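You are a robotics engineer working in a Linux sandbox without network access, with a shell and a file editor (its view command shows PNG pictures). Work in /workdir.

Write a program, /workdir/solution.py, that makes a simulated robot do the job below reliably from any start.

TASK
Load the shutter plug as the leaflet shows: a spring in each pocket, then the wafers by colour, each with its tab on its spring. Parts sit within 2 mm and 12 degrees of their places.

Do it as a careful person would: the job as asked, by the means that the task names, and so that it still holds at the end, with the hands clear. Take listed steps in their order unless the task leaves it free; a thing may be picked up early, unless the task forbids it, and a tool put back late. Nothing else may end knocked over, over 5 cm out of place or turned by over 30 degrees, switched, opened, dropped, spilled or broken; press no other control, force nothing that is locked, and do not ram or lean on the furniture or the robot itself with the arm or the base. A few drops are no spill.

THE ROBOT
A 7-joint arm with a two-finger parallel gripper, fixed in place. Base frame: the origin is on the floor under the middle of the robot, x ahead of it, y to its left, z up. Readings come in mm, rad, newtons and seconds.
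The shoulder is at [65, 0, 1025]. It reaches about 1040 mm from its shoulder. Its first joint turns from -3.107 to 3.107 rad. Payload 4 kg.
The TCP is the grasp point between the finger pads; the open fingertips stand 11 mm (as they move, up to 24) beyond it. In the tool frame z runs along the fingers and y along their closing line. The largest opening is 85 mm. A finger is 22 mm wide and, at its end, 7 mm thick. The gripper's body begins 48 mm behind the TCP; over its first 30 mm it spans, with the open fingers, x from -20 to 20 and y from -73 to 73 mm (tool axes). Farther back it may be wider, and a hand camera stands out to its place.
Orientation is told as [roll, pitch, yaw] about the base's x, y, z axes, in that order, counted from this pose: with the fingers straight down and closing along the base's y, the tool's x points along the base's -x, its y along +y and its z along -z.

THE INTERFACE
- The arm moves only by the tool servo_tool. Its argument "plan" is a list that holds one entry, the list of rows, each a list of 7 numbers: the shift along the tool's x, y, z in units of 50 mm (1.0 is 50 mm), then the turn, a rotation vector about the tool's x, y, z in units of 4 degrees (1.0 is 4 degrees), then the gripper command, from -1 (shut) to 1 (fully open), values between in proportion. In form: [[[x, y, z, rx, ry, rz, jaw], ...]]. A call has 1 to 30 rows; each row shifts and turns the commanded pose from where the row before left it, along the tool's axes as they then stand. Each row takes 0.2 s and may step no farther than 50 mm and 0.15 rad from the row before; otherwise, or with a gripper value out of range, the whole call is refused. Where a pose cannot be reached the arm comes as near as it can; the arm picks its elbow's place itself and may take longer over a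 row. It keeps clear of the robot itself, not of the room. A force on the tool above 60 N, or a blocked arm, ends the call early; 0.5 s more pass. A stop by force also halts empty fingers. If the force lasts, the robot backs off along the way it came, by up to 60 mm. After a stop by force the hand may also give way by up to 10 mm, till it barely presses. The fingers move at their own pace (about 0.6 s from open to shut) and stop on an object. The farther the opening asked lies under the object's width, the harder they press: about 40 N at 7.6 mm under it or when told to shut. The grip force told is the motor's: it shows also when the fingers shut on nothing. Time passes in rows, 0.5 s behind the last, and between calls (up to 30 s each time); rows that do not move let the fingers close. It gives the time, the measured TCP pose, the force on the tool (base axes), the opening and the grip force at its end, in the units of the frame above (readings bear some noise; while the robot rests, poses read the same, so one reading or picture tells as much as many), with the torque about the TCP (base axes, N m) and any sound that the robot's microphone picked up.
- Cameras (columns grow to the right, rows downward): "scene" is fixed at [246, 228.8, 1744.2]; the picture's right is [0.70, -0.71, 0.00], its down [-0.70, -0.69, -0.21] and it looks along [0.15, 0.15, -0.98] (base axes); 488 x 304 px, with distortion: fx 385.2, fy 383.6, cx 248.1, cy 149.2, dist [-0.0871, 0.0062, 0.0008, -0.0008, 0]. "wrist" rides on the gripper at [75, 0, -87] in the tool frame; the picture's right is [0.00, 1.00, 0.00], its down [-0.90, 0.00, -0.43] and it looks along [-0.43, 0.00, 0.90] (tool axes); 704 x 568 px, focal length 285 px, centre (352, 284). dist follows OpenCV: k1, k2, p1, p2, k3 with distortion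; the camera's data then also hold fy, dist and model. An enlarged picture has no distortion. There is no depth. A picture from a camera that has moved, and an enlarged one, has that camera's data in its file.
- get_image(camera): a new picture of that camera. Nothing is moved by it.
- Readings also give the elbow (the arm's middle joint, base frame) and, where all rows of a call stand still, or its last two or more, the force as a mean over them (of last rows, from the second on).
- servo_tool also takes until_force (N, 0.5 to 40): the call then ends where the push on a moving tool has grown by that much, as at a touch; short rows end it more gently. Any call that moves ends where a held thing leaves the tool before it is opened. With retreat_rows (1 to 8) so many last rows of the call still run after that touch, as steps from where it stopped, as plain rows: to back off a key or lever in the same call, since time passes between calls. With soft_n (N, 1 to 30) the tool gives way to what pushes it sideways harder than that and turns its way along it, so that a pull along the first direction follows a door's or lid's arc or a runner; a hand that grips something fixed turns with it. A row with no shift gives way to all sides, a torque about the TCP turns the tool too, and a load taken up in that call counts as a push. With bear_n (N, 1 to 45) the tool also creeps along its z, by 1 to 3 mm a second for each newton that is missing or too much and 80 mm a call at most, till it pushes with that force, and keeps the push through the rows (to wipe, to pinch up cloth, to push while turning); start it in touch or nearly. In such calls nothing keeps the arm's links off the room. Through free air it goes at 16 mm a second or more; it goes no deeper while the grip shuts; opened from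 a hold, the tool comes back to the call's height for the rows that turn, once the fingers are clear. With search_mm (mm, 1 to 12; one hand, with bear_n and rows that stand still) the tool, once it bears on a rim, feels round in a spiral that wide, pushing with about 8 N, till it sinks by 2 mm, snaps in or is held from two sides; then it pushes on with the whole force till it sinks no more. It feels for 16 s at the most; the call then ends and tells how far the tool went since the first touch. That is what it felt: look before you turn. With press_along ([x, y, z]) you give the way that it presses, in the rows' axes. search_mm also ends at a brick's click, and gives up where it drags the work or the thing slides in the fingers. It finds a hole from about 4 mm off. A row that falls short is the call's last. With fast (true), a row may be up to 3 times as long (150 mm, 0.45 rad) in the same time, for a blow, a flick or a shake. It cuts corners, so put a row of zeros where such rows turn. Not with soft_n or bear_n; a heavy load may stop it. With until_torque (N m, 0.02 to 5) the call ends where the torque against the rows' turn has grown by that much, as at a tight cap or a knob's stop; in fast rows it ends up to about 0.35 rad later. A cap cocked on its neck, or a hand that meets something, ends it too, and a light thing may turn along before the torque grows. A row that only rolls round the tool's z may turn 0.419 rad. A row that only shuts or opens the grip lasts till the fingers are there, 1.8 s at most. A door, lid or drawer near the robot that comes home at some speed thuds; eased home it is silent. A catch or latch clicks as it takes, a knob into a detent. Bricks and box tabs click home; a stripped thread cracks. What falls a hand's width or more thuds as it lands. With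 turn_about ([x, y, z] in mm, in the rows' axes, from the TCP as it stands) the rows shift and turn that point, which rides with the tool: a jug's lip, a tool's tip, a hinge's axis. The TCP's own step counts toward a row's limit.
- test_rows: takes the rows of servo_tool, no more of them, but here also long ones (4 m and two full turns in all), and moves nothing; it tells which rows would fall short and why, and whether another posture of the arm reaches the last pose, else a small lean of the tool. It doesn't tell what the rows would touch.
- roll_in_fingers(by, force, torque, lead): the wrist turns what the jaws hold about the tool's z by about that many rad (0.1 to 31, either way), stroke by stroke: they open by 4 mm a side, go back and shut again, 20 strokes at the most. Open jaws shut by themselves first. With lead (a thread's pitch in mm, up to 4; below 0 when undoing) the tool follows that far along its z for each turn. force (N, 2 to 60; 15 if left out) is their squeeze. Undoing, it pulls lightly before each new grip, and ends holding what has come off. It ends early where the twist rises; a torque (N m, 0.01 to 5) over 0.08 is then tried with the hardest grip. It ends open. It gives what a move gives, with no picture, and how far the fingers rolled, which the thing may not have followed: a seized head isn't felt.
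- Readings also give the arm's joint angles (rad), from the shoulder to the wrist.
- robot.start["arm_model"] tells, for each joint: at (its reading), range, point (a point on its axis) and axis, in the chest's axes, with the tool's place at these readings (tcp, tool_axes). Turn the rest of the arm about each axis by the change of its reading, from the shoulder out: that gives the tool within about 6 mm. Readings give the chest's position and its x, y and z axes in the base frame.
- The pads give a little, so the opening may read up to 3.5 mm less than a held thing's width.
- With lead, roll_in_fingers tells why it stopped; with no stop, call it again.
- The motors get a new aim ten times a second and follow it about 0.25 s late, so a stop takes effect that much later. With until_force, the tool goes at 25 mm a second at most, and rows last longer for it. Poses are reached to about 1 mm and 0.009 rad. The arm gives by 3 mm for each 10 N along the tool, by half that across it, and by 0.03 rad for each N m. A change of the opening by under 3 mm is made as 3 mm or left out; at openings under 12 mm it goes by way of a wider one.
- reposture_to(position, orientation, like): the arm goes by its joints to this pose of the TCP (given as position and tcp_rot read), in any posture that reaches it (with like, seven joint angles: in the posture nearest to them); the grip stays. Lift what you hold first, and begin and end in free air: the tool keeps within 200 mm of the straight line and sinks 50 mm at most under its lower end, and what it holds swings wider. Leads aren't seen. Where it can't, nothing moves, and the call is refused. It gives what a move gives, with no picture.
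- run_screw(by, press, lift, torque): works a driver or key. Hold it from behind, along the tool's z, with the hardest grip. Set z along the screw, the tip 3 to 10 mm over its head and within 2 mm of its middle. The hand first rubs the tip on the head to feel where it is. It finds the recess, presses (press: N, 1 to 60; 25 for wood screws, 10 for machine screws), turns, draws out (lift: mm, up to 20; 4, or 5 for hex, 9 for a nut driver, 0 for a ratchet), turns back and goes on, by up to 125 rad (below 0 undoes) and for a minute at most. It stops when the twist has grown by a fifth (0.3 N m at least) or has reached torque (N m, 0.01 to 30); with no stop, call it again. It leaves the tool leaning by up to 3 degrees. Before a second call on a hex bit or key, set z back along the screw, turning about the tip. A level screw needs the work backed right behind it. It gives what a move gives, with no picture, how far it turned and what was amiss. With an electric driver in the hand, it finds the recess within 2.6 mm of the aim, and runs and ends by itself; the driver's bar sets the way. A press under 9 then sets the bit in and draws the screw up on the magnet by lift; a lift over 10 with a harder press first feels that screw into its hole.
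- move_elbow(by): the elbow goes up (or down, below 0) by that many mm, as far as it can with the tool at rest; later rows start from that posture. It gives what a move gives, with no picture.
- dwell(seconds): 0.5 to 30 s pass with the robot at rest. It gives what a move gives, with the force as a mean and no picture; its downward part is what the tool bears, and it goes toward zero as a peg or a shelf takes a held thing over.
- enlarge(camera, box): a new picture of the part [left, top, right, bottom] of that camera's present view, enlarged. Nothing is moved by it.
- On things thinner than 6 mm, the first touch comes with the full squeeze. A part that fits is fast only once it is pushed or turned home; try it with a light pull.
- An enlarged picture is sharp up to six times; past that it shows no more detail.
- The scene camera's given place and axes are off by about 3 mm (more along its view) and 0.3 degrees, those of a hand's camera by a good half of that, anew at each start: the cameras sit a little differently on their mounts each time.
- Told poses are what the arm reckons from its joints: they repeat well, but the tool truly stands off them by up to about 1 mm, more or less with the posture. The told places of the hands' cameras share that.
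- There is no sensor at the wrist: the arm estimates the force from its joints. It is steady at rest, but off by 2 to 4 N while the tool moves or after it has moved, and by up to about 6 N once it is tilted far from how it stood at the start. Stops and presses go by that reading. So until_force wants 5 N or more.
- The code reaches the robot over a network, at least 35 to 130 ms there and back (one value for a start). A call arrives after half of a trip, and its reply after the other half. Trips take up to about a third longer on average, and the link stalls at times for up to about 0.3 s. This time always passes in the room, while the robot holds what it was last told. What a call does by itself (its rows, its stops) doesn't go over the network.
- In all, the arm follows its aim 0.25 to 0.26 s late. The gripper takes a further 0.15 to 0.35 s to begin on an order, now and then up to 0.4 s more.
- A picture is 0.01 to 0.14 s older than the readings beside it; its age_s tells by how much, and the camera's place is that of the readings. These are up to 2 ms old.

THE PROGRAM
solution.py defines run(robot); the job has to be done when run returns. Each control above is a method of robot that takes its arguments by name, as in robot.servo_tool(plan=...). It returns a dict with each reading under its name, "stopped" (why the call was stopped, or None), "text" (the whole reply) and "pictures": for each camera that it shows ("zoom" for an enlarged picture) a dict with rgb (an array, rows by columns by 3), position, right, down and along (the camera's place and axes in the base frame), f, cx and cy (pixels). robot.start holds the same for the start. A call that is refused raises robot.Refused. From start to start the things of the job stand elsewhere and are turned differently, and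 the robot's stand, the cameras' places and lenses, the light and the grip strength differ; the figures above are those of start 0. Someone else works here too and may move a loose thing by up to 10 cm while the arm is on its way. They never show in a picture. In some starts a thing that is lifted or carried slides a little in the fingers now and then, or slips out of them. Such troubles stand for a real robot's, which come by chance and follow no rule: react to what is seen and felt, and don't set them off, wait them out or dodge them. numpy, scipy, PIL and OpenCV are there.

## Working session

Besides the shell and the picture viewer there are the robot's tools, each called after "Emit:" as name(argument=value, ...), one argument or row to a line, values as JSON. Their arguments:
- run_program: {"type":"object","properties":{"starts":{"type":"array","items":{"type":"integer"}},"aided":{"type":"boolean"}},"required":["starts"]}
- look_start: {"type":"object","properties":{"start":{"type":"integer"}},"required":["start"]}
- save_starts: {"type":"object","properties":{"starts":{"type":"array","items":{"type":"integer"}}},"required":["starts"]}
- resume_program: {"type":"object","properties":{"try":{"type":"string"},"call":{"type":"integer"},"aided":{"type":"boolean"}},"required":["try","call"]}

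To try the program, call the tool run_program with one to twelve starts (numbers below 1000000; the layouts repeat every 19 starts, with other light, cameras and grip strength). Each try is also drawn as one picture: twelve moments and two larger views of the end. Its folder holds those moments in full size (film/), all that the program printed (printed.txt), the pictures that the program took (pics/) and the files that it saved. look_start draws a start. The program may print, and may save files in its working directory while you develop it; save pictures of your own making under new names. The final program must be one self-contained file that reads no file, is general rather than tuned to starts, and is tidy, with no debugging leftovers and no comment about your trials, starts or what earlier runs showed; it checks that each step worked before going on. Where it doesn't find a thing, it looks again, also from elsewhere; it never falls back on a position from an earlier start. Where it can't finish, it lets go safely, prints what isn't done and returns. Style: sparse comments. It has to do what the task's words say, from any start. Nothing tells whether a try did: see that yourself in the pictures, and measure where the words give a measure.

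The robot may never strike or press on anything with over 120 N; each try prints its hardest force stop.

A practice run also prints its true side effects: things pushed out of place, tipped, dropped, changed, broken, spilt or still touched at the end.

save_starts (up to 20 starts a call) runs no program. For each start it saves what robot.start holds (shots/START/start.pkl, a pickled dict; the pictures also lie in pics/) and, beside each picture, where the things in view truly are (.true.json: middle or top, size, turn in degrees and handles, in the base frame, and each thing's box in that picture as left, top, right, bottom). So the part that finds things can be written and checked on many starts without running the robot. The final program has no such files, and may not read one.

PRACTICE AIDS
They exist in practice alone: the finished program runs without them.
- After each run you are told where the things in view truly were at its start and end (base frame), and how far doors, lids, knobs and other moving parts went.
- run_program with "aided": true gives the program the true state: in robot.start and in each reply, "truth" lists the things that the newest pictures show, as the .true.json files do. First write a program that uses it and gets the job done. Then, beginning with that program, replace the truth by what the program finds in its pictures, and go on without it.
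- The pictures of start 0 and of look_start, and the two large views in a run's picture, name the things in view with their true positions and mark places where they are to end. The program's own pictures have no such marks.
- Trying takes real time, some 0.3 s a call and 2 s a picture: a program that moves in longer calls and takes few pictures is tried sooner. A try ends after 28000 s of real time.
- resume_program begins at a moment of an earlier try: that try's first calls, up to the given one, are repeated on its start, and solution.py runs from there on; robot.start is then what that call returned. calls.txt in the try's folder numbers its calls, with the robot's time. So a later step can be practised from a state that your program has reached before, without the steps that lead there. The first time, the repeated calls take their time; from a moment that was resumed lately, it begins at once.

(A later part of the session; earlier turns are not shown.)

```bash
cd /workdir && cat src/c_arm.py src/z_dev.py src/x_drop.py
```

```text
SHOULDER, HAND, REACH = np.array([65.0, 0, 1025]), 309.5, 722.0
NEAREST, READY = 275.0, [380, 300, 1040]


def azimuth(point):
    return bearing(point - [60, 0, 0])


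def bearing(direction):
    return np.degrees(np.arctan2(direction[1], direction[0]))


def stretch(p, R):
    """How far the wrist is from the shoulder, with the tool at this pose."""
    return np.linalg.norm(p - HAND * R[:, 2] - SHOULDER)


def within_reach(p, R, reach=REACH):
    """The place p, drawn in toward the robot as far as the arm needs."""
    wrist = p - HAND * R[:, 2] - SHOULDER
    excess = np.hypot(*wrist[:2]) - np.sqrt(reach ** 2 - wrist[2] ** 2)
    return p - max(excess, 0) * unit(wrist * [1, 1, 0])


def jaw_for(gap):
    return gap / 42.5 - 1


class Missed(Exception):
    """A step did not work; it may be tried again."""


class Arm:
    """Moves the tool, keeps track of the commanded pose and takes pictures."""

    def __init__(self, robot):
        self.robot, self.mount, self.jaw = robot, CAM_AT, 1.0
        self.read(robot.start, sync=True)
        self.wide = robot.get_image(camera='wrist')['pictures']['wrist']

    def read(self, reply, sync=False):
        self.reply, self.gap = reply, reply['finger_gap']
        self.p = np.array(reply['position'], float)
        self.R = Rot.from_euler('xyz', reply['tcp_rot']).as_matrix() @ FLIP
        if sync or reply['stopped']:
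            self.aim_p, self.aim_R = self.p.copy(), self.R.copy()

    def at(self, offset):
        return self.p + self.R @ np.asarray(offset, float)

    def yaw(self):
        return np.degrees(np.arctan2(-self.aim_R[0, 1], self.aim_R[1, 1]))

    def row(self, shift=(0, 0, 0), turn=(0, 0, 0)):
        shift, turn = np.round(shift, 1), np.round(turn, 1)
        self.aim_p = self.aim_p + self.aim_R @ shift
        self.aim_R = self.aim_R @ Rot.from_rotvec(turn, degrees=True).as_matrix()
        return [float(v) for v in (*(shift / 50), *(turn / 4), self.jaw)]

    def send(self, rows, hold=2):
        rows = rows + [self.row()] * hold
        for k in range(0, len(rows), 30):
            self.read(self.robot.servo_tool(plan=[rows[k:k + 30]]))
            if self.reply['stopped']:
                raise Missed(self.reply['stopped'])

    def path(self, p, yaw=None, lean=0.0):
        p0, R0 = self.aim_p, self.aim_R
        turn, tilt = 0.0, np.zeros(3)
        if yaw is not None:
            # Turn the way round that keeps the last joint in its range.
            wrist = np.degrees(self.reply['joint angles'][6]) - 180 + azimuth(p0)
            now = wrist + wrap(self.yaw() - wrist)
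            turn = azimuth(p) - 180 + wrap(yaw - azimuth(p) + 180) - now
            tilt = Rot.from_matrix(R0.T @ down(now, lean)).as_rotvec(degrees=True)
        count = int(np.ceil(max(1, np.linalg.norm(p - p0) / 45, np.hypot(turn, np.linalg.norm(tilt)) / 8)))
        rows = []
        for f in np.arange(1, count + 1) / count:
            R = rz(turn * f) @ R0 @ Rot.from_rotvec(tilt * f, degrees=True).as_matrix()
            rows.append(self.row(self.aim_R.T @ (p0 + (p - p0) * f - self.aim_p),
                                 Rot.from_matrix(self.aim_R.T @ R).as_rotvec(degrees=True)))
        return rows

    def go(self, p, yaw=None, lean=0.0, over=None):
        """Moves through free air: straight, or up, across at no less than the height over, and down."""
        p, rows = np.asarray(p, float), []
        if over is not None:
            top = max(over, min(p[2], over + 170))
            if top - self.aim_p[2] > 2:
                rows += self.path(within_reach(np.append(self.aim_p[:2], top), self.aim_R)) + [self.row()]
            if top - p[2] > 2:
                rows += self.path(within_reach(np.append(p[:2], top), down(yaw, lean)), yaw, lean) + [self.row()]
                yaw = None
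        for _ in range(3):
            self.send(rows + self.path(p, yaw, lean), 2)
            rows = []
            if self.astray():
                self.send([], 5)
            pressing = np.linalg.norm(self.reply['contact_force']) > 10
            if self.astray(): log('astray', self.p, self.aim_p, self.reply['joint angles'], self.reply['contact_force'])  #D
            if self.astray(4 if pressing else 12):
                if pressing:
                    self.send(self.path(self.p))
                self.read(self.reply, sync=True)
                raise Missed('the arm did not get there')
            off = self.R.T @ (self.p - self.aim_p)
            twist = Rot.from_matrix(self.aim_R.T @ self.R).as_rotvec()
            self.aim_p = self.aim_p + self.R @ (off - off.clip(-0.5, 0.5))
            self.aim_R = self.aim_R @ Rot.from_rotvec(twist - twist.clip(-0.0045, 0.0045)).as_matrix()
            if np.linalg.norm(self.p - p) < 1.6:
                break
        if np.linalg.norm(self.p - p) > 4:
            raise Missed('the arm did not get there')

    def astray(self, slack=4):
        twist = Rot.from_matrix(self.aim_R.T @ self.R).magnitude()
        return np.linalg.norm(self.p - self.aim_p) > slack or twist > 0.03

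    def shift(self, x, y, z, step=3, hold=2):
        """A slow move by whole millimetres along the tool's axes; gives how far it fell short."""
        before, way = self.p, np.array([x, y, z], float)
        count = int(np.ceil(abs(way).max() / step))
        marks = np.round(way * np.arange(count + 1)[:, None] / count)
        self.send([self.row(d) for d in np.diff(marks, axis=0)], hold)
        return way - self.R.T @ (self.p - before)

    def align(self, offset, goal):
        """Brings a point of the tool to the goal, level with it to a tenth of a millimetre.

        The motors take whole millimetres, so the rest is made by a short rise with the tool tilted.
        """
        before = self.p
        self.send([self.row((0.5, 0.5, 0.5))], 3)
        rows = [self.row(np.where(self.R.T @ (self.p - before) > 0.5, 0.2, -0.2))]
        for _ in range(3):
            miss = self.R.T @ (goal - self.at(offset))
            if not rows and abs(miss[:2]).max() < 0.25 and abs(miss[2]) < 0.75:
                break
            whole = np.round(miss)
            tilt = np.round(2 * np.degrees((miss - whole)[:2] / 10)) / 2
            turn = np.array([tilt[1], -tilt[0], 0])
            rows += [self.row((0, 0, -4)), self.row(turn=turn), self.row((0, 0, -10)), self.row(turn=-turn),
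                     self.row(whole * [1, 1, 0]), self.row((0, 0, 10)), self.row((0, 0, 4 + whole[2]))]
            self.send(rows, 3)
            rows = []
        self.aim_p = self.p.copy()

    def lower(self, *steps):
        """Goes on along the fingers step by step; False as soon as something holds the tool up."""
        short = 0.0
        for step in steps:
            short += self.shift(0, 0, step)[2]
            log('lower', step, round(short, 1), self.p, self.reply['contact_force'])  #D
            if short > 1.3:
                return False
        return True

    def touch(self, step, most, needed=True):
        """Goes on by equal steps, most mm at most, till something holds the tool up; it stays in light touch."""
        short, length = 0.0, np.linalg.norm(step)
        for _ in range(int(most / length)):
            short += self.shift(*step) @ step / length
            log('touch', round(short, 1), self.p, self.reply['contact_force'])  #D
            if short > 1.2:
                return self.send([self.row(-np.round(np.multiply(step, (short - 1.2) / length)))])
        if needed:
            raise Missed('nothing was touched')

    def rise(self, z):
        """Goes up toward this height, as far as the arm can."""
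        self.send(self.path(within_reach(np.append(self.aim_p[:2], max(self.p[2], z)), self.aim_R, REACH + 10)), 4)
        self.read(self.reply, sync=self.astray())

    def unwind(self):
        """Brings the elbow back up if it has swung to the side."""
        if abs(self.reply['joint angles'][2]) > 0.7:
            self.rise(READY[2])
            if self.p[2] < READY[2] - 150:
                raise Missed('the arm does not rise')
            try:
                self.read(self.robot.reposture_to(position=READY, orientation=[0, 0, -1.57],
                                                  like=[0.75, 0.3, 0, 1.5, 0, 1.35, 0.8]), sync=True)
            except self.robot.Refused:
                pass

    def grip(self, gap):
        self.jaw = jaw_for(gap)
        self.send([], 6)

    def pinch(self, width):
        """Shuts the fingers in steps, from about this width on, till they squeeze lightly; False if they never do."""
        for gap in np.arange(max(width - 3.5, 7), 6.5, -3.5):
            self.grip(gap)
            if self.gap > gap + 1.2:
                return self.gap < width + 2
        return False

    def look(self, point=None, width=118):
        """A picture from the hand camera; with a point, enlarged round it."""
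        if point is None:
            pic = self.robot.get_image(camera='wrist')['pictures']['wrist']
        else:
            pic = self.zoom(self.R.T @ (point - self.p), width)
        return View(pic, self.at(self.mount), self.R @ CAM_AXES)

    def zoom(self, offset, width):
        size = np.array(self.wide['rgb'].shape[1::-1])
        box = np.round(width * size / size[0])
        corner = np.clip(np.round(View(self.wide, self.mount, CAM_AXES).px(offset) - box / 2), 0, size - box)
        reply = self.robot.enlarge(camera='wrist', box=[int(v) for v in (*corner, *(corner + box))])
        return reply['pictures']['zoom']


import sys, pickle, traceback, time
_tag = ['v']; _n = [0]
def tag(t, n=1): _tag[:] = [t] * n + ['v']
def log(*a): print(*a)
_zoom, _look, _run = Arm.zoom, Arm.look, run
def _look2(self, *a, **k):
    v = _look(self, *a, **k); _n[0] += 1
    name = _tag.pop(0) if _tag[0] != 'v' else sys._getframe(1).f_code.co_name
    name = f'v{_n[0]:03d}_{name}'
    cv2.imwrite(name + '.png', v.rgb[..., ::-1].astype(np.uint8))
    pickle.dump(dict(f=v.f[0], cx=v.c[0] + .5, cy=v.c[1] + .5, at=v.at, axes=v.axes, p=self.p, R=self.R, mount=self.mount, gap=self.gap), open(name + '.pkl', 'wb'))
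    print(f'      [{name} t={self.reply["t"]}]')
    return v
Arm.look = _look2
_read = Arm.read
def _read2(self, reply, sync=False):
    _read(self, reply, sync)
    if reply['stopped']: print('   STOP', reply['t'], reply['stopped'], reply['position'], reply['finger_gap'])
Arm.read = _read2
def run(robot):
    out = sys.stdout; sys.stdout = open('log.txt', 'w', buffering=1); np.set_printoptions(suppress=True, precision=2, linewidth=200, legacy='1.25')
    t0 = time.time()
    try: _run(robot)
    except Exception: traceback.print_exc(file=sys.stdout); out.write('CRASH\n')
    print('real time', time.time() - t0); sys.stdout = out

_seat = Job.seat_wafer
def seat(self, slot, held):
    a = self.arm
    if not hasattr(self, 'rng'): self.rng, self.dropped = np.random.default_rng(int(abs(self.plug[0] * 1000))), set()
    rng = self.rng
    if slot in (1, 3, 4) and slot not in self.dropped:
        self.dropped.add(slot)
        here = a.p.copy(); rack = self.rack[0] if self.rack else here
        k = rng.integers(6)
        spot = [here, here, self.place(0, 0, 0), self.place((slot - 2.5) * PITCH, 0, 0), self.place(30, -20, 0), self.place(-10, 0, 0)][k]
        spot = np.append(spot[:2] + rng.uniform(-7, 7, 2), self.bench + rng.uniform(55, 70))
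        self.move(spot, held, self.yaw - 90 + rng.uniform(-60, 60) * (k != 3), 0); a.grip(14); a.send([], 4)
        log('DROPPED', slot, CODE[slot], (spot - self.plug) @ rz(self.yaw), a.reply['t'])
        a.jaw = -1; a.send([], 4)
        raise Missed('dropped on purpose')
    _seat(self, slot, held)
    log('SEATED', slot, a.reply['t'])
Job.seat_wafer = seat
```

```bash
cd /workdir && cat src/b_see.py
```

```text
class Map:
    """A picture laid flat on the level plane through centre; its axes are turned by yaw."""

    def __init__(self, view, centre, yaw, half, res):
        self.centre, self.axes, self.res = np.array(centre, float), rz(yaw)[:, :2], res
        self.mid = np.round(np.broadcast_to(half, 2) / res)
        cols, rows = np.meshgrid(np.arange(2 * self.mid[0] + 1), np.arange(2 * self.mid[1] + 1))
        self.points = self.place(np.stack([cols, rows], -1))
        shrink = res * view.f[0] / np.linalg.norm(self.centre - view.at)
        self.rgb = view.sample(self.points, blur(view.rgb, 0.4 * shrink) if shrink > 1.3 else None)
        self.grey = self.rgb.mean(2)
        self.seen = view.inside(self.points)

    def place(self, cell):
        return self.centre + (np.asarray(cell) - self.mid) * self.res @ self.axes.T

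    def away(self, point):
        return np.linalg.norm((self.points - point)[..., :2], axis=-1)

    def disc(self, width):
        return cv2.getStructuringElement(cv2.MORPH_ELLIPSE, (int(width / self.res) | 1,) * 2)

    def wider_than(self, mask, width):
        return cv2.morphologyEx(mask.astype(np.uint8), cv2.MORPH_OPEN, self.disc(width)) > 0

    def broad(self, mask, width):
        """The parts of a mask that are wider than this, with their fringes."""
        return cv2.dilate(self.wider_than(mask, width).astype(np.uint8), self.disc(width / 2)) > 0


def warmth(rgb):
    return np.log((rgb[..., 0] + 4) / (rgb[..., 2] + 4))


def peaks(score, least, apart, most=40):
    """Local maxima as (score, [column, row]), the best first."""
    score, found = score.copy(), []
    while len(found) < most:
        _, top, _, cell = cv2.minMaxLoc(score)
        if top < least:
            break
        found.append((top, np.array(cell, float)))
        cv2.circle(score, cell, int(apart), -1e9, -1)
    return found


def turned(shape, deg, half, res):
    """A square template of shape(x, y), turned by deg."""
    t = np.arange(-round(half / res), round(half / res) + 1) * res
    x, y = np.meshgrid(t, t)
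    c, s = np.cos(np.radians(deg)), np.sin(np.radians(deg))
    return shape(c * x + s * y, c * y - s * x).astype(np.float32)


def best_turn(img, shape, angles, half, res, allowed=None):
    """(score, cell, angle) where the turned template answers most strongly."""
    best = (-np.inf, None, None)
    for deg in angles:
        score = cv2.filter2D(img, -1, turned(shape, deg, half, res), borderType=cv2.BORDER_REPLICATE)
        _, top, _, cell = cv2.minMaxLoc(score, None if allowed is None else allowed.astype(np.uint8))
        if top > best[0]:
            best = (top, np.array(cell, float), deg)
    return best


def contrast(inner, outer):
    """A template that gives the mean over inner less the mean over the rest of outer."""
    rest = outer & ~inner
    return inner / inner.sum() - rest / rest.sum()


def blue_spots(view, bench):
    """Places that may be the plug's blue end, the nearest to the robot first."""
    flat = Map(view, np.append(view.at[:2], bench + 45), 0, 450, 1.5)
    blue = (warmth(flat.rgb) < -0.55) & (flat.rgb[..., 2] > 45) & flat.seen
    count, _, stats, cells = cv2.connectedComponentsWithStats(blue.astype(np.uint8))
    spots = [flat.place(cells[k]) for k in range(1, count) if 40 < stats[k, cv2.CC_STAT_AREA] * flat.res ** 2 < 600]
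    return sorted(spots, key=np.linalg.norm)


def slid_by(view, plug, yaw):
    """How far the plug has slid along its axis, told by the rim of its blue end; None if that is not seen."""
    flat = Map(view, plug + PLUG_R * UP, yaw, (45, 2), 0.1)
    blue = np.flatnonzero(((warmth(flat.rgb) < -0.55) & flat.seen).mean(0) > 0.5)
    return (blue[-1] - flat.mid[0]) * flat.res + 22.7 if len(blue) > 10 else None


def slot_pattern(x, y):
    holes = np.zeros(x.shape, bool)
    for slot in range(6):
        dx = x - (slot - 2.5) * PITCH
        holes |= (abs(dx) < 1.3) & (abs(y) < 6) | (np.hypot(dx, y - side_of(slot) * POCKET_Y) < 2.3)
    return contrast(holes, (abs(x) < 21) & (abs(y) < 10.5))


def plug_grey(view, plug, yaw):
    return np.median(Map(view, plug + 9 * UP, yaw, (20, 9), 0.3).rgb.reshape(-1, 3), axis=0)


def rough_plug(view, ring):
    """Centre and yaw of the slot pattern beside the blue end."""
    flat = Map(view, ring, 0, 60, 0.4)
    _, cell, yaw = best_turn(-np.log(flat.grey + 12), slot_pattern, range(0, 180, 3), 24, flat.res,
                             abs(flat.away(ring) - 26) < 10)
    centre = flat.place(cell)
    if (centre - ring) @ rz(yaw)[:, 0] < 0:
        yaw -= 180
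    return centre - 9 * UP, yaw


class Wood:
    """Tells the bench top from the things on it by its colour."""

    def __init__(self, rgb, neutral):
        self.neutral, warm = neutral, warmth(rgb)
        wood = warm > np.percentile(warm, 70) - 0.2
        self.warm, self.grey = np.median(warm[wood]), np.median(rgb.mean(-1)[wood])

    def level(self, flat):
        """The bench's brightness in this picture."""
        wood = (abs(warmth(flat.rgb) - self.warm) < 0.15) & (flat.grey > 0.5 * self.grey) & flat.seen
        return np.median(flat.grey[wood]) if wood.mean() > 0.03 else self.grey

    def other(self, flat):
        rgb = blur(flat.rgb, 0.8)
        return ((warmth(rgb) < self.warm - 0.27) | (rgb.mean(2) < 0.4 * self.level(flat))) & flat.seen

    def dark(self, flat):
        return self.other(flat) & (flat.grey < 0.85 * self.level(flat))

    def metal(self, flat):
        """From 0 to 1, how much each cell looks like copper, brass or lit steel."""
        rgb, level = blur(flat.rgb, 0.7), self.level(flat)
        grey, warm = rgb.mean(2), warmth(rgb) - self.warm
        around = np.maximum(cv2.medianBlur(grey.astype(np.uint8), int(32 / flat.res) | 1), level)
        green = np.log((rgb[..., 1] + 4) / (rgb[..., 0] + 4) * self.neutral[0] / self.neutral[1])
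        lit = np.maximum((grey / level - 0.8) / 0.2, np.where(flat.broad(warm < -0.2, 9), 0.35, 1))
        steel = np.minimum.reduce([(-warm - 0.1) / 0.2, lit, (0.1 - green) / 0.04])
        steel *= ~flat.broad((warm < -0.2) & (lit > 0.35), 9)
        bright = np.minimum((grey / around - 1.13) / 0.14, (0.2 - green) / 0.04)
        return np.maximum.reduce([(warm - 0.2) / 0.15, steel, bright]).clip(0, 1).astype(np.float32) * flat.seen

    def paper(self, flat):
        paper = (warmth(flat.rgb) < self.warm - 0.2) & (flat.grey > 1.15 * self.level(flat)) & flat.seen
        return flat.wider_than(paper, 13)


def wire(flat, wood):
    """How much each cell stands out as fine bright wire."""
    return cv2.morphologyEx(blur(flat.rgb[..., 2], 0.6), cv2.MORPH_TOPHAT, flat.disc(1.7)) / wood.grey


def glints(flat, wood):
    return blur(wire(flat, wood), 1.3 / flat.res) / 0.04


def patches(flat, wood):
    metal = wood.metal(flat) > 0.7
    return blur(np.float32(metal & ~flat.broad(metal, 7.5)), 3.5 / flat.res) / 0.12


def spots_in(view, bench, wood, sign, apart):
    """Places on the bench, away from the leaflet, where the sign of a part reaches 1."""
    middle = view.lift(view.at + view.ray(np.array(view.grey.shape[::-1]) / 2), bench + 8)
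    flat = Map(view, middle, 0, 0.68 * (view.at[2] - bench) * 704 / view.f[0], 0.33)
    score, paper = sign(flat, wood) * view.inside(flat.points, 8), wood.paper(flat)
    spots = [flat.place(cell) for _, cell in peaks(score, 1, apart / flat.res, 25)]
    return [spot for spot in spots if paper[(flat.away(spot) < 35) & flat.seen].mean() < 0.08]


def ring_at(view, near, reach):
    """Centre of the coil seen end-on at the height of near, and how clearly it shows."""
    flat = Map(view, near, 0, reach + 4, 0.08)
    img = np.log(blur(flat.rgb[..., 2], 0.8) + 12)
    shape = lambda x, y: contrast(abs(np.hypot(x, y) - 1.8) < 0.27, abs(np.hypot(x, y) - 1.8) < 0.85)
    _, cell, _ = best_turn(img, shape, [0], 2.8, flat.res, flat.away(near) < reach)
    a = np.radians(np.arange(0, 360, 10))
    band = lambda *radii: np.mean([map_coordinates(img, cell[::-1, None] + r / flat.res * np.array(
        [np.sin(a), np.cos(a)]), order=1) for r in radii], axis=0)
    rise = band(1.65, 1.8, 1.95) - (band(0.9, 1.1) + band(2.4, 2.6)) / 2
    return flat.place(cell), np.percentile(rise, 25)


def coil_at(view, near, reach, wood):
    """Centre and yaw of a spring that lies on its side, and how clearly it shows."""
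    flat = Map(view, near, 0, reach + 9, 0.15)
    shape = lambda x, y: contrast((abs(x) < 5.5) & (abs(y) < 2.1), (abs(x) < 7.5) & (abs(y) < 4.1))
    score, cell, yaw = best_turn(wire(flat, wood).clip(0, 0.2), shape, range(0, 180, 3), 8.6, flat.res,
                                 flat.away(near) < reach)
    return flat.place(cell), yaw, score


def spring_at(view, floor, reach, wood):
    """(middle of its top, None) of a standing spring, (middle, yaw) of a lying one, or None."""
    top, clear = ring_at(view, floor + SPRING_TOP * UP, reach)
    middle, yaw, score = coil_at(view, floor + 2 * UP, reach, wood)
    log('ring', top, round(clear, 2), 'coil', middle, yaw, round(score, 3))  #D
    if clear > 0.3:
        return top, None
    return (middle, yaw) if score > 0.06 else None


def height_of(view, point, other_view, other_point):
    """The height at which two lines of sight pass each other."""
    rays = np.array([point - view.at, other_view.at - other_point]).T
    return (view.at + rays[:, 0] * np.linalg.lstsq(rays, other_view.at - view.at, rcond=None)[0][0])[2]


def pocket_shine(view, top):
    """How bright a ring in a pocket's mouth is beside the plug round it."""
    flat = Map(view, top, 0, 8, 0.1)
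    img = np.log(flat.grey + 12)
    a = np.radians(np.arange(0, 360, 10))
    cells = np.mgrid[-8:9, -8:9].reshape(2, -1, 1) + flat.mid[0] + 1.8 / flat.res * np.array([[np.sin(a)], [np.cos(a)]])
    return np.percentile(map_coordinates(img, cells, order=1), 25, axis=1).max() - np.median(img)


def pocket_states(view, tops):
    """For each pocket: 'empty', 'filled', or 'perched' for a spring that has not sunk in."""
    rings = [ring_at(view, top, 3) for top in tops]
    offsets = np.array([ring - top for (ring, _), top in zip(rings, tops)])
    seen = np.array([clear > 0.17 for _, clear in rings])
    shift = np.median(offsets[seen], axis=0) if seen.sum() > 2 else np.zeros(3)
    log('pockets', np.array([pocket_shine(view, top + shift) for top in tops]), np.array([r[1] for r in rings]), np.linalg.norm(offsets - shift, axis=1))  #D
    return ['empty' if pocket_shine(view, top + shift) < -0.3 else 'filled' if np.linalg.norm(off - shift) < 1.3
            else 'perched' for top, off in zip(tops, offsets)]


def room_map(flat, things):
    """Gives the distance of points from the nearest thing in a map; below 0 inside one."""
    room = flat.res * (distance_transform_edt(~things) - distance_transform_edt(things))
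    if not things.any():
        room[:] = 99
    cell = lambda points: ((points - flat.centre) @ flat.axes / flat.res + flat.mid)[..., ::-1].T
    return lambda points: map_coordinates(room, cell(np.atleast_2d(points)), order=1, mode='nearest')


def leaflet_area(flat, wood):
    """The part of a map that the standing leaflet covers."""
    paper = wood.paper(flat).astype(np.uint8)
    area = np.zeros_like(paper)
    paper[flat.points[..., :2] @ unit(flat.centre[:2]) < np.linalg.norm(flat.centre[:2])] = 0
    if paper.any():
        cv2.fillConvexPoly(area, cv2.convexHull(cv2.findNonZero(paper)), 1)
    return area > 0


def front_edge(flat):
    """The y, in the map's axes, at which the bench ends toward the robot."""
    rows = np.percentile(flat.grey[:int(flat.mid[1])], 70, axis=1)
    return (gaussian_filter1d(rows, 1.5, order=1).argmax() - flat.mid[1]) * flat.res


RACK_HEIGHT, RACK_PITCH, WAFER_TOP = 19.0, 28.0, 34.0


def rack_shape(x, y):
    ends = contrast((abs(abs(x) - 76) < 10) & (abs(y) < 18), (abs(abs(x) - 81) < 15) & (abs(y) < 28))
    return (ends + contrast((abs(x) < 86) & (abs(y) < 18), (abs(x) < 96) & (abs(y) < 28))) / 2


def find_rack(view, near, wood):
    """Centre of the top and yaw of the long dark wafer rack, or None."""
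    flat = Map(view, near, 0, 330, 2.0)
    dark = cv2.morphologyEx(wood.dark(flat).astype(np.uint8), cv2.MORPH_CLOSE, flat.disc(18)).astype(np.float32)
    on_bench = blur((flat.seen & ~wood.other(flat)).astype(np.float32), 60 / flat.res) > 0.4
    _, cell, yaw = best_turn(dark, rack_shape, range(0, 180, 4), 101, flat.res, on_bench)
    score, cell, yaw = best_turn(dark, rack_shape, np.arange(yaw - 3, yaw + 3.1), 101, flat.res,
                                 flat.away(flat.place(cell)) < 15)
    log('rack score', score)  #D
    return (flat.place(cell), yaw) if score > 0.62 else None


def metal_of(rgb, neutral):
    """Names a wafer's colour, given a grey thing's colour in the same light."""
    r, g, b = np.log((np.asarray(rgb) + 3) / (np.asarray(neutral) + 3))
    if r - b < 0.35:
        return 'steel'
    return 'copper' if r - g > 0.45 * (r - b) else 'brass'


def wafer_from_above(view, near, yaw):
    """The wafer that stands in the rack near a place: (top's middle, yaw, side of its tab, metal) or None."""
    flat = Map(view, near, yaw, 20, 0.2)
    neutral = np.median(flat.rgb[flat.away(near) < 10], axis=0)
    bright = np.log((flat.rgb + 8) / (neutral + 8)).max(2).clip(0, 0.4)
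    shape = lambda x, y: contrast((abs(x) < 1) & (abs(y) < 7), (abs(x) < 2.2) & (abs(y) < 8.3))
    score, cell, turn = best_turn(bright, shape, range(-12, 13, 2), 9, flat.res,
                                  (blur(bright, 4 / flat.res) < 0.15) & (flat.away(near) < 10))
    if score < 0.15:
        return None
    rows = [(s, y, -s, 0) for s in (-1, 1) for y in np.arange(-6.5, 6.6, 0.5)]
    rows = np.array(rows + [(x, s * 7.0, 0, -s) for s in (-1, 1) for x in np.arange(-0.6, 0.61, 0.15)])
    points, steps = np.insert(rows[:, :2], 2, -1.5, axis=1), np.insert(rows[:, 2:], 2, 0, axis=1)
    x, share = fit_edges(view, lambda x: (points @ rz(x[3]).T + x[:3], steps @ rz(x[3]).T),
                         [*flat.place(cell), yaw + turn], 0, np.array([0, 0, 30, 0]), view.rgb.max(2))
    if share < 0.3:
        return None
    centre, yaw = x[:3], x[3]
    # The tab shifts the outline toward one edge of the rack.
    probes = np.array([[(u, s * 17.6, RACK_HEIGHT - WAFER_TOP) for u in range(-8, 9)] for s in (1, -1)])
    probes = probes @ rz(yaw).T + centre
    beyond = abs(np.median(warmth(view.sample(probes)), axis=1) - warmth(neutral)) > 0.25
    tab = np.sign((np.where(beyond, 1, -1) * view.inside(probes).all(1)) @ [1, -1])
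    top = Map(view, centre, yaw, (0.6, 6.6), 0.1).rgb.reshape(-1, 3)
    top = np.median(top[np.argsort(top.max(1))[:len(top) // 2]], axis=0)
    return centre - tab * 1.3 * rz(yaw)[:, 1], yaw, tab, metal_of(top, neutral)


def wafer_from_side(view, top, R, reach):
    """Fits a standing wafer seen edge-on, R's x pointing to the camera; gives its top's middle and the share."""
    rows = [(x, s, 0.3, 0, -s) for s in (-1, 1) for x in np.arange(-5, 5.1, 0.5)]
    rows = np.array(rows + [(s * 5.7, y, 1.2, -s, 0) for s in (-1, 1) for y in np.arange(-0.6, 0.61, 0.06)])
    points, steps = rows[:, :3] @ R.T, rows[:, 3:] @ R[:, :2].T
    found, share = fit_edges(view, lambda x: (points + view.lift(x, top[2]), steps), top, reach, 0.01, view.rgb.max(2))
    return view.lift(found, top[2]), share


def slot_states(view, plug, yaw, neutral):
    """For each slot: None if it is empty, else its wafer's metal and whether the tab lies on the spring."""
    def patch(slot, y, z, half):
        centre = plug + rz(yaw) @ [(slot - 2.5) * PITCH, side_of(slot) * y, z]
        return Map(view, centre, yaw, half, 0.1).rgb.reshape(-1, 3) / neutral.max()

    states = []
    for slot in range(6):
        top = np.median(np.vstack([patch(slot, y, 12.4, (0.5, 0.8)) for y in (-4.4, 4.4)]), axis=0)
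        tab = np.percentile(patch(slot, POCKET_Y, 7.5, 0.9).max(1), 65)
        log('slot', slot, top.max(), tab)  #D
        states.append((metal_of(top * neutral.max(), neutral), tab > 0.8) if top.max() > 0.6 else None)
    return states


def wafer_surface():
    """(points, normals scaled by area) of a wafer: x toward the tab, y toward the top, z across its faces."""
    rim = np.array([(2.6, -11), (5.7, -9.8), (5.7, 4.6), (8.5, 4.6), (8.5, 5.4), (5.7, 7.2), (5.7, 9.8), (2.6, 11),
                    (-2.6, 11), (-5.7, 9.8), (-5.7, -9.8), (-2.6, -11)], np.float32)
    window = np.array([(2.55, -5.2), (-2.55, -5.2), (-2.55, 8), (2.55, 8)], np.float32)
    rows = [(x, y, z, 0, 0, 2.4 * z) for x in (-4.9, -3.35, -1.3, 1.3, 3.35, 4.9) for y in np.linspace(-10, 10, 14)
            for z in (-1, 1) if abs(x) > 2 or not -5.2 < y < 8]
    rows += [(x, y, z, 0, 0, 3 * z) for x, y in ((6.4, 5.2), (6.4, 6.2), (7.6, 5.2)) for z in (-1, 1)]
    for loop in (rim, window):
        for a, b in zip(loop, np.roll(loop, -1, axis=0)):
            count = int(np.ceil(np.linalg.norm(b - a) / 2))
            area = 2 * (b - a)[::-1] * [1, -1] / count
            rows += [(*(a + (b - a) * (k + 0.5) / count), 0, *area, 0) for k in range(count)]
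    rows = np.array(rows, np.float32)
    return rows[:, :3], rows[:, 3:]


WAFER, WAFER_NORMALS = wafer_surface()


class Outlines:
    """The outlines of small metal things in several views of a place."""

    def __init__(self, views, near, bench, wood):
        self.views, self.near, self.bench = views, near, bench
        self.flats = [Map(view, near, 0, 60, 0.25) for view in views]
        self.masks = [wood.metal(flat) for flat in self.flats]
        self.whole = [mask.copy() for mask in self.masks]
        self.raised = self.flats[0].wider_than(wood.other(self.flats[0]), 12)[self.flats[0].away(near) < 25].any()

    def space(self, half, height):
        grid = np.moveaxis(np.mgrid[-half:half + 1, -half:half + 1, 1:height + 1], 0, -1)
        return grid.reshape(-1, height, 3) + [*self.near[:2], self.bench]

    def seeds(self, half):
        """The points of space that show as metal in all views."""
        grid = self.space(half, 56)
        return grid[self.read(grid, self.masks).min(0) > 0.6]

    def others(self, body):
        """The points of space that show as metal in all views, and beside this wafer in most of them."""
        grid = self.space(36, int(WAFER_TOP))
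        return grid[(self.read(grid, self.whole).min(0) > 0.6) & (self.read(grid, self.covers(body)).sum(0) < 1.5)]

    def covers(self, body):
        """What a wafer hides in each view."""
        covers = [np.zeros_like(mask) for mask in self.masks]
        for view, flat, cover in zip(self.views, self.flats, covers):
            cells = [(view.lift(point, self.near[2]) - self.near)[:2] / flat.res + flat.mid for point in body]
            cv2.fillConvexPoly(cover, cv2.convexHull(np.int32(cells)), 1)
        return [cv2.dilate(cover, flat.disc(3)) for cover, flat in zip(covers, self.flats)]

    def read(self, points, images):
        """What each view's image shows at these points."""
        values = []
        for view, flat, img in zip(self.views, self.flats, images):
            at = (view.at - self.near).astype(np.float32)
            rays = (points - view.at).astype(np.float32)
            u, v = ((at[k] - rays[..., k] * at[2] / rays[..., 2]) / flat.res + int(flat.mid[k]) for k in (0, 1))
            values.append(cv2.remap(img, u, v, cv2.INTER_LINEAR))
        return np.array(values)

    def show(self, middles, turns, images):
        """For wafers in these poses, by view and surface point: its area, how far it faces up, what is seen there."""
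        areas = [((unit(view.at - middles)[:, None] @ turns)[:, 0] @ WAFER_NORMALS.T).clip(0) for view in self.views]
        lit = (1.5 * turns[:, 2] @ unit(WAFER_NORMALS).T).clip(0, 1)
        return np.array(areas), lit, self.read(WAFER @ turns.transpose(0, 2, 1) + middles[:, None], images)

    def fit(self, seeds, count=1500):
        """(middle, axes, share of its lit outline that is metal) of the wafer that fits best through the seeds."""
        rng, turns = np.random.default_rng(0), Rot.random(count, random_state=0)
        middles = rng.choice(seeds, count) - turns.apply(rng.choice(WAFER, count))
        flips = Rot.from_rotvec(np.vstack([np.zeros((9, 3)), np.pi * np.eye(3)]))
        for step in np.geomspace(2.5, 0.06, 16):
            masks, scores = [blur(mask, 0.7 + 1.5 * step) for mask in self.masks], np.full(count, -np.inf)
            for _ in range(int(np.clip(6000 / count, 5, 25))):
                size = step * rng.uniform(0, 1.5, (count, 1))
                moved = middles + size * rng.normal(size=(count, 3))
                spun = Rot.from_rotvec(0.15 * size * rng.normal(size=(count, 3))) * turns * flips[rng.integers(12, size=count)]
                rest = self.bench - (spun.as_matrix()[:, 2] @ WAFER.T).min(1)
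                moved[:, 2] = moved[:, 2].clip(rest - 0.5, rest + (50 if self.raised else 1.2))
                areas, lit, metal = self.show(moved, spun.as_matrix(), masks)
                score = (areas * (0.6 + 0.4 * lit) * (metal - 0.15 - 0.35 * lit)).sum((0, 2))
                better = score > scores
                middles[better], turns[better], scores[better] = moved[better], spun[better], score[better]
            count = max(count * 2 // 3, 20)
            keep = np.argsort(-scores)[:count]
            middles, turns = middles[keep], turns[keep]
        areas, lit, metal = self.show(middles[:1], turns[:1].as_matrix(), self.masks)
        return middles[0], turns[0].as_matrix(), (areas * lit * metal).sum() / (areas * lit).sum()

    def erase(self, body):
        for mask, cover in zip(self.masks, self.covers(body)):
            mask[cover > 0] = 0.3

    def colour(self, middle, turn):
        areas, lit, rgb = self.show(middle[None], turn[None], [flat.rgb for flat in self.flats])
        rgb = rgb[areas * lit > 0.4]
        return np.median(rgb[(rgb.max(1) <= max(240, rgb.max(1).min()))], axis=0)
```

```bash
cd /workdir && cat src/a_head.py; cat off.py dv.py
```

```text
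"""Loads the shutter plug: six springs into the pockets, then six wafers by colour."""
from itertools import product

import cv2
import numpy as np
from scipy.ndimage import distance_transform_edt, gaussian_filter1d, map_coordinates
from scipy.optimize import least_squares
from scipy.spatial import cKDTree
from scipy.spatial.transform import Rotation as Rot

FLIP = np.diag([-1.0, 1.0, -1.0])
UP = np.array([0.0, 0.0, 1.0])
CAM_AT = np.array([75.1, 0.0, -87.9])
CAM_AXES = np.array([[0, 1, 0], [-0.9025, 0, -0.4307], [-0.4307, 0, 0.9025]]).T
TIP = 24.0


def rz(deg):
    return Rot.from_euler('z', deg, degrees=True).as_matrix()


def down(yaw, lean=0.0):
    return rz(yaw) @ FLIP @ Rot.from_euler('y', lean, degrees=True).as_matrix()


def wrap(deg):
    return (deg + 180) % 360 - 180


def unit(v):
    return v / np.linalg.norm(v, axis=-1, keepdims=True)


def blur(img, sigma):
    return cv2.GaussianBlur(img, (0, 0), sigma)


class View:
    """A picture with its camera's place."""

    def __init__(self, pic, at, axes):
        self.rgb = pic['rgb'].astype(np.float32)
        self.grey = self.rgb.mean(2)
        self.f = np.array([pic['f'], pic.get('fy', pic['f'])])
        self.c = np.array([pic['cx'], pic['cy']]) - 0.5
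        self.at, self.axes = np.asarray(at, float), axes

    def px(self, points):
        q = (np.asarray(points) - self.at) @ self.axes
        return self.c + self.f * q[..., :2] / np.maximum(q[..., 2:], 1e-3)

    def ray(self, uv):
        return self.axes @ np.append((np.asarray(uv) - self.c) / self.f, 1.0)

    def lift(self, point, z):
        """The point at height z on the line of sight through the given one."""
        return self.at + (point - self.at) * (z - self.at[2]) / (point[2] - self.at[2])

    def sample(self, points, img=None):
        uv = self.px(points).astype(np.float32)
        return cv2.remap(self.rgb if img is None else img, uv[..., 0], uv[..., 1], cv2.INTER_LINEAR,
                         borderMode=cv2.BORDER_REPLICATE)

    def inside(self, points, margin=0):
        uv = self.px(points)
        return ((uv >= margin) & (uv < np.array(self.grey.shape[::-1]) - 1 - margin)).all(-1)


def edge_offsets(img, uv, normal, span):
    """Where brightness rises most steeply along each normal, and how steeply."""
    t = np.arange(-span, span + 0.01, 0.5)
    line = uv[:, None] + normal[:, None] * t[None, :, None]
    side = normal[:, None, ::-1] * [-1, 1]
    profile = np.mean([map_coordinates(img, (line + k * side).T[::-1], order=1, mode='nearest').T
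                       for k in (-2, -1, 0, 1, 2)], axis=0)
    rise = gaussian_filter1d(profile, 2, axis=1, order=1, mode='nearest') * 2
    k, i = np.clip(rise.argmax(1), 1, len(t) - 2), np.arange(len(uv))
    a, b, c = rise[i, k - 1], rise[i, k], rise[i, k + 1]
    return t[k] + 0.5 * np.clip(0.5 * (a - c) / np.minimum(a - 2 * b + c, -1e-9), -1, 1), b


def fit_edges(view, model, x, reach, stiff=0.0, light=None):
    """Fits model(x) -> (edge points, steps toward their bright side); x[:3] is a shift.

    Returns x and the share of the points that lie on an edge.
    """
    img = np.log((view.grey if light is None else light) + 12)

    def shown(x):
        points, steps = model(x)
        uv = view.px(points)
        return uv, unit(view.px(points + 0.02 * steps) - uv)

    x = np.array(x, float)
    if reach:
        gy, gx = (np.clip(g, -0.04, 0.04) for g in np.gradient(blur(img, 2.5)))
        uv, normal = shown(x)
        shifts = np.mgrid[-reach:reach + 1:3, -reach:reach + 1:3].reshape(2, -1).T
        u, v = np.clip(uv.round().astype(int) + shifts[:, None], 0, np.array(img.shape[::-1]) - 1).T
        best = shifts[(gx[v, u].T @ normal[:, 0] + gy[v, u].T @ normal[:, 1]).argmax()]
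        depth = (model(x)[0].mean(0) - view.at) @ view.axes[:, 2]
        x[:3] += view.axes[:, :2] @ (best / view.f) * depth
    start = x.copy()
    for span in (9, 5, 3):
        uv, normal = shown(x)
        off, rise = edge_offsets(img, uv, normal, span)
        seen = (rise > 0.015) & view.inside(model(x)[0], 3)
        if seen.sum() < 12:
            return x, 0.0
        goal = uv + normal * off[:, None]
        misfit = lambda x: ((view.px(model(x)[0]) - goal) * normal).sum(1)[seen]
        x = least_squares(lambda x: np.append(misfit(x), stiff * (x - start)), x, loss='cauchy', f_scale=0.7).x
    return x, float((abs(misfit(x)) < 1.2).sum() / len(seen))


def find_mount(pic):
    """The hand camera's true place in the tool frame, from the side faces of the shut fingers."""
    rows = []
    for s in (-1, 1):
        rows += [(s * 5.7, z, -s, 0) for z in np.arange(-11, 6, 0.5)]
        rows += [(s * 5.7, z, s, 0) for z in np.arange(14, 20, 0.5)]
        rows += [(s * y, -13.35, 0, 1) for y in np.arange(1.6, 5.3, 0.2)]
        rows += [(s * y, 20.7, 0, 1) for y in np.arange(0.02, 0.5, 0.025)]
    rows = np.array(rows)
    points, steps = np.insert(rows[:, :2], 0, 11, axis=1), np.insert(rows[:, 2:], 0, 0, axis=1)
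    model = lambda x: (points * [1, 1 + x[3] / 5.7, 1] + x[:3], steps)
    view = View(pic, CAM_AT, CAM_AXES)
    x, share = max((fit_edges(view, model, [-d / 2, 0, d, 0], 90) for d in range(-6, 7, 3)), key=lambda fit: fit[1])
    return CAM_AT - x[:3], share


PITCH, PLUG_R, POCKET_Y, AXIS_HEIGHT, SPRING_TOP = 6.5, 11.0, 7.8, 36.0, 10.2


def side_of(slot):
    return 1 if slot % 2 == 0 else -1


def slot_edges(slots, pockets):
    """Rims of these slots and pockets in the plug's frame: x from the blue end, y to the first pocket."""
    rows = []
    for slot in slots:
        x, s = (slot - 2.5) * PITCH, side_of(slot)
        for y in np.arange(-5.5, 5.3, 0.5):
            rows.append((x - s * 1.3, s * y, -s, 0))
            if abs(y) > 3.9:
                rows.append((x + s * 1.3, s * y, s, 0))
        rows += [(x + d, -s * 6.05, 0, -s) for d in (-0.7, -0.35, 0, 0.35, 0.7)]
    for slot in pockets:
        x, s = (slot - 2.5) * PITCH, side_of(slot)
        for a in np.radians(np.arange(-130, 131, 10)):
            rows.append((x + 2.3 * np.sin(a), s * (POCKET_Y + 2.3 * np.cos(a)), np.sin(a), s * np.cos(a)))
    x, y, nx, ny = np.array(rows).T
    z = np.sqrt(PLUG_R ** 2 - y ** 2)
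    return np.stack([x, y, z], 1), np.stack([nx, ny, -ny * y / z], 1)


def fit_plug(view, centre, yaw, reach, slots=range(6), pockets=range(6), stiff=0.0):
    points, steps = slot_edges(slots, pockets)
    facing = (unit(points * [0, 1, 1]) * unit((view.at - centre) @ rz(yaw))).sum(1) > 0.3
    points, steps = points[facing], steps[facing]
    x, share = fit_edges(view, lambda x: (points @ rz(x[3]).T + x[:3], steps @ rz(x[3]).T), [*centre, yaw], reach,
                         stiff * np.array([0, 0, 1, 1]))
    return x[:3], x[3], share
import glob, re, os, sys, numpy as np
def log(*a): pass
def tag(*a): pass
exec(''.join(open(f'/workdir/src/{n}.py').read() for n in ('a_head','b_see','c_arm','d_job')))
from ld import *
import dv
np.set_printoptions(suppress=True,precision=2,linewidth=200,legacy='1.25')
def V(f):
    d=dv.view(f); v=View(d,d['at'],d['axes']); v.d=d; return v
def mid(v,z): return v.lift(v.at+v.ray([352,284]),z)
def nums(l): return [float(x) for x in re.findall(r'-?\d+\.?\d*(?:e-?\d+)?',l)]
def job_of(d):
    L=open(d+'/log.txt').read().split('\n')
    j=Job.__new__(Job); j.chance=np.random.default_rng(0); j.misses=0; j.spots=[]; j.awkward=[]; j.rack=None; j.open=list(range(6))
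    k=[i for i,l in enumerate(L) if l.startswith('plug ') and nums(l)[-1]>.6][0]
    n=nums(L[k]); name=re.search(r'v\d+_\w+',L[k-1]).group()
    j.neutral=plug_grey(V(f'{d}/{name}.png'),np.array(n[:3]),n[3])
    f=[nums(l) for l in L if l.startswith('fit')][:2]; f=np.mean(f,0); j.plug,j.yaw=f[:3],f[3]; j.bench=j.plug[2]-36
    v=V(sorted(glob.glob(d+'/*_over.png'))[0]); flat=Map(v,j.place(0,0,-36),j.yaw,(420,260),1.5)
    j.wood=Wood(flat.rgb[flat.away(j.place(0,-60,0))<130],j.neutral); j.leaflet_room=room_map(flat,leaflet_area(flat,j.wood)); j.front=front_edge(flat)
    j.log=L; j.cradle=j.plug.copy(); j.seated=set()
    return j
def triples(d):
    fs=sorted(glob.glob(d+'/*_three.png'))
    return [fs[k:k+3] for k in range(0,len(fs)-2,3)]
import sys
from ld import *
def view(f):
    import importlib
    d=load(f[:-4]+'.pkl'); d['rgb']=cv2.imread(f[:-4]+'.png')[...,::-1]; return d
if __name__=='__main__':
    # run pattern cols w h scale
    r,pat,cols,w,h,s=sys.argv[1:7]; fs=sorted(f for p in pat.split(',') for f in glob.glob(f'/workdir/runs/{r}/v*_{p}.png'))
    a,b=(int(sys.argv[7]),int(sys.argv[8])) if len(sys.argv)>7 else (0,999)
    fs=[f for f in fs if a<=int(f.split('/')[-1][1:4])<=b]
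    mont([lab(crop(cv2.imread(f),int(w),int(h),float(s)),f.split('/')[-2].split('start')[1]+':'+f.split('/')[-1][1:-4][:12]) for f in fs],'/tmp/a.png',int(cols))
```

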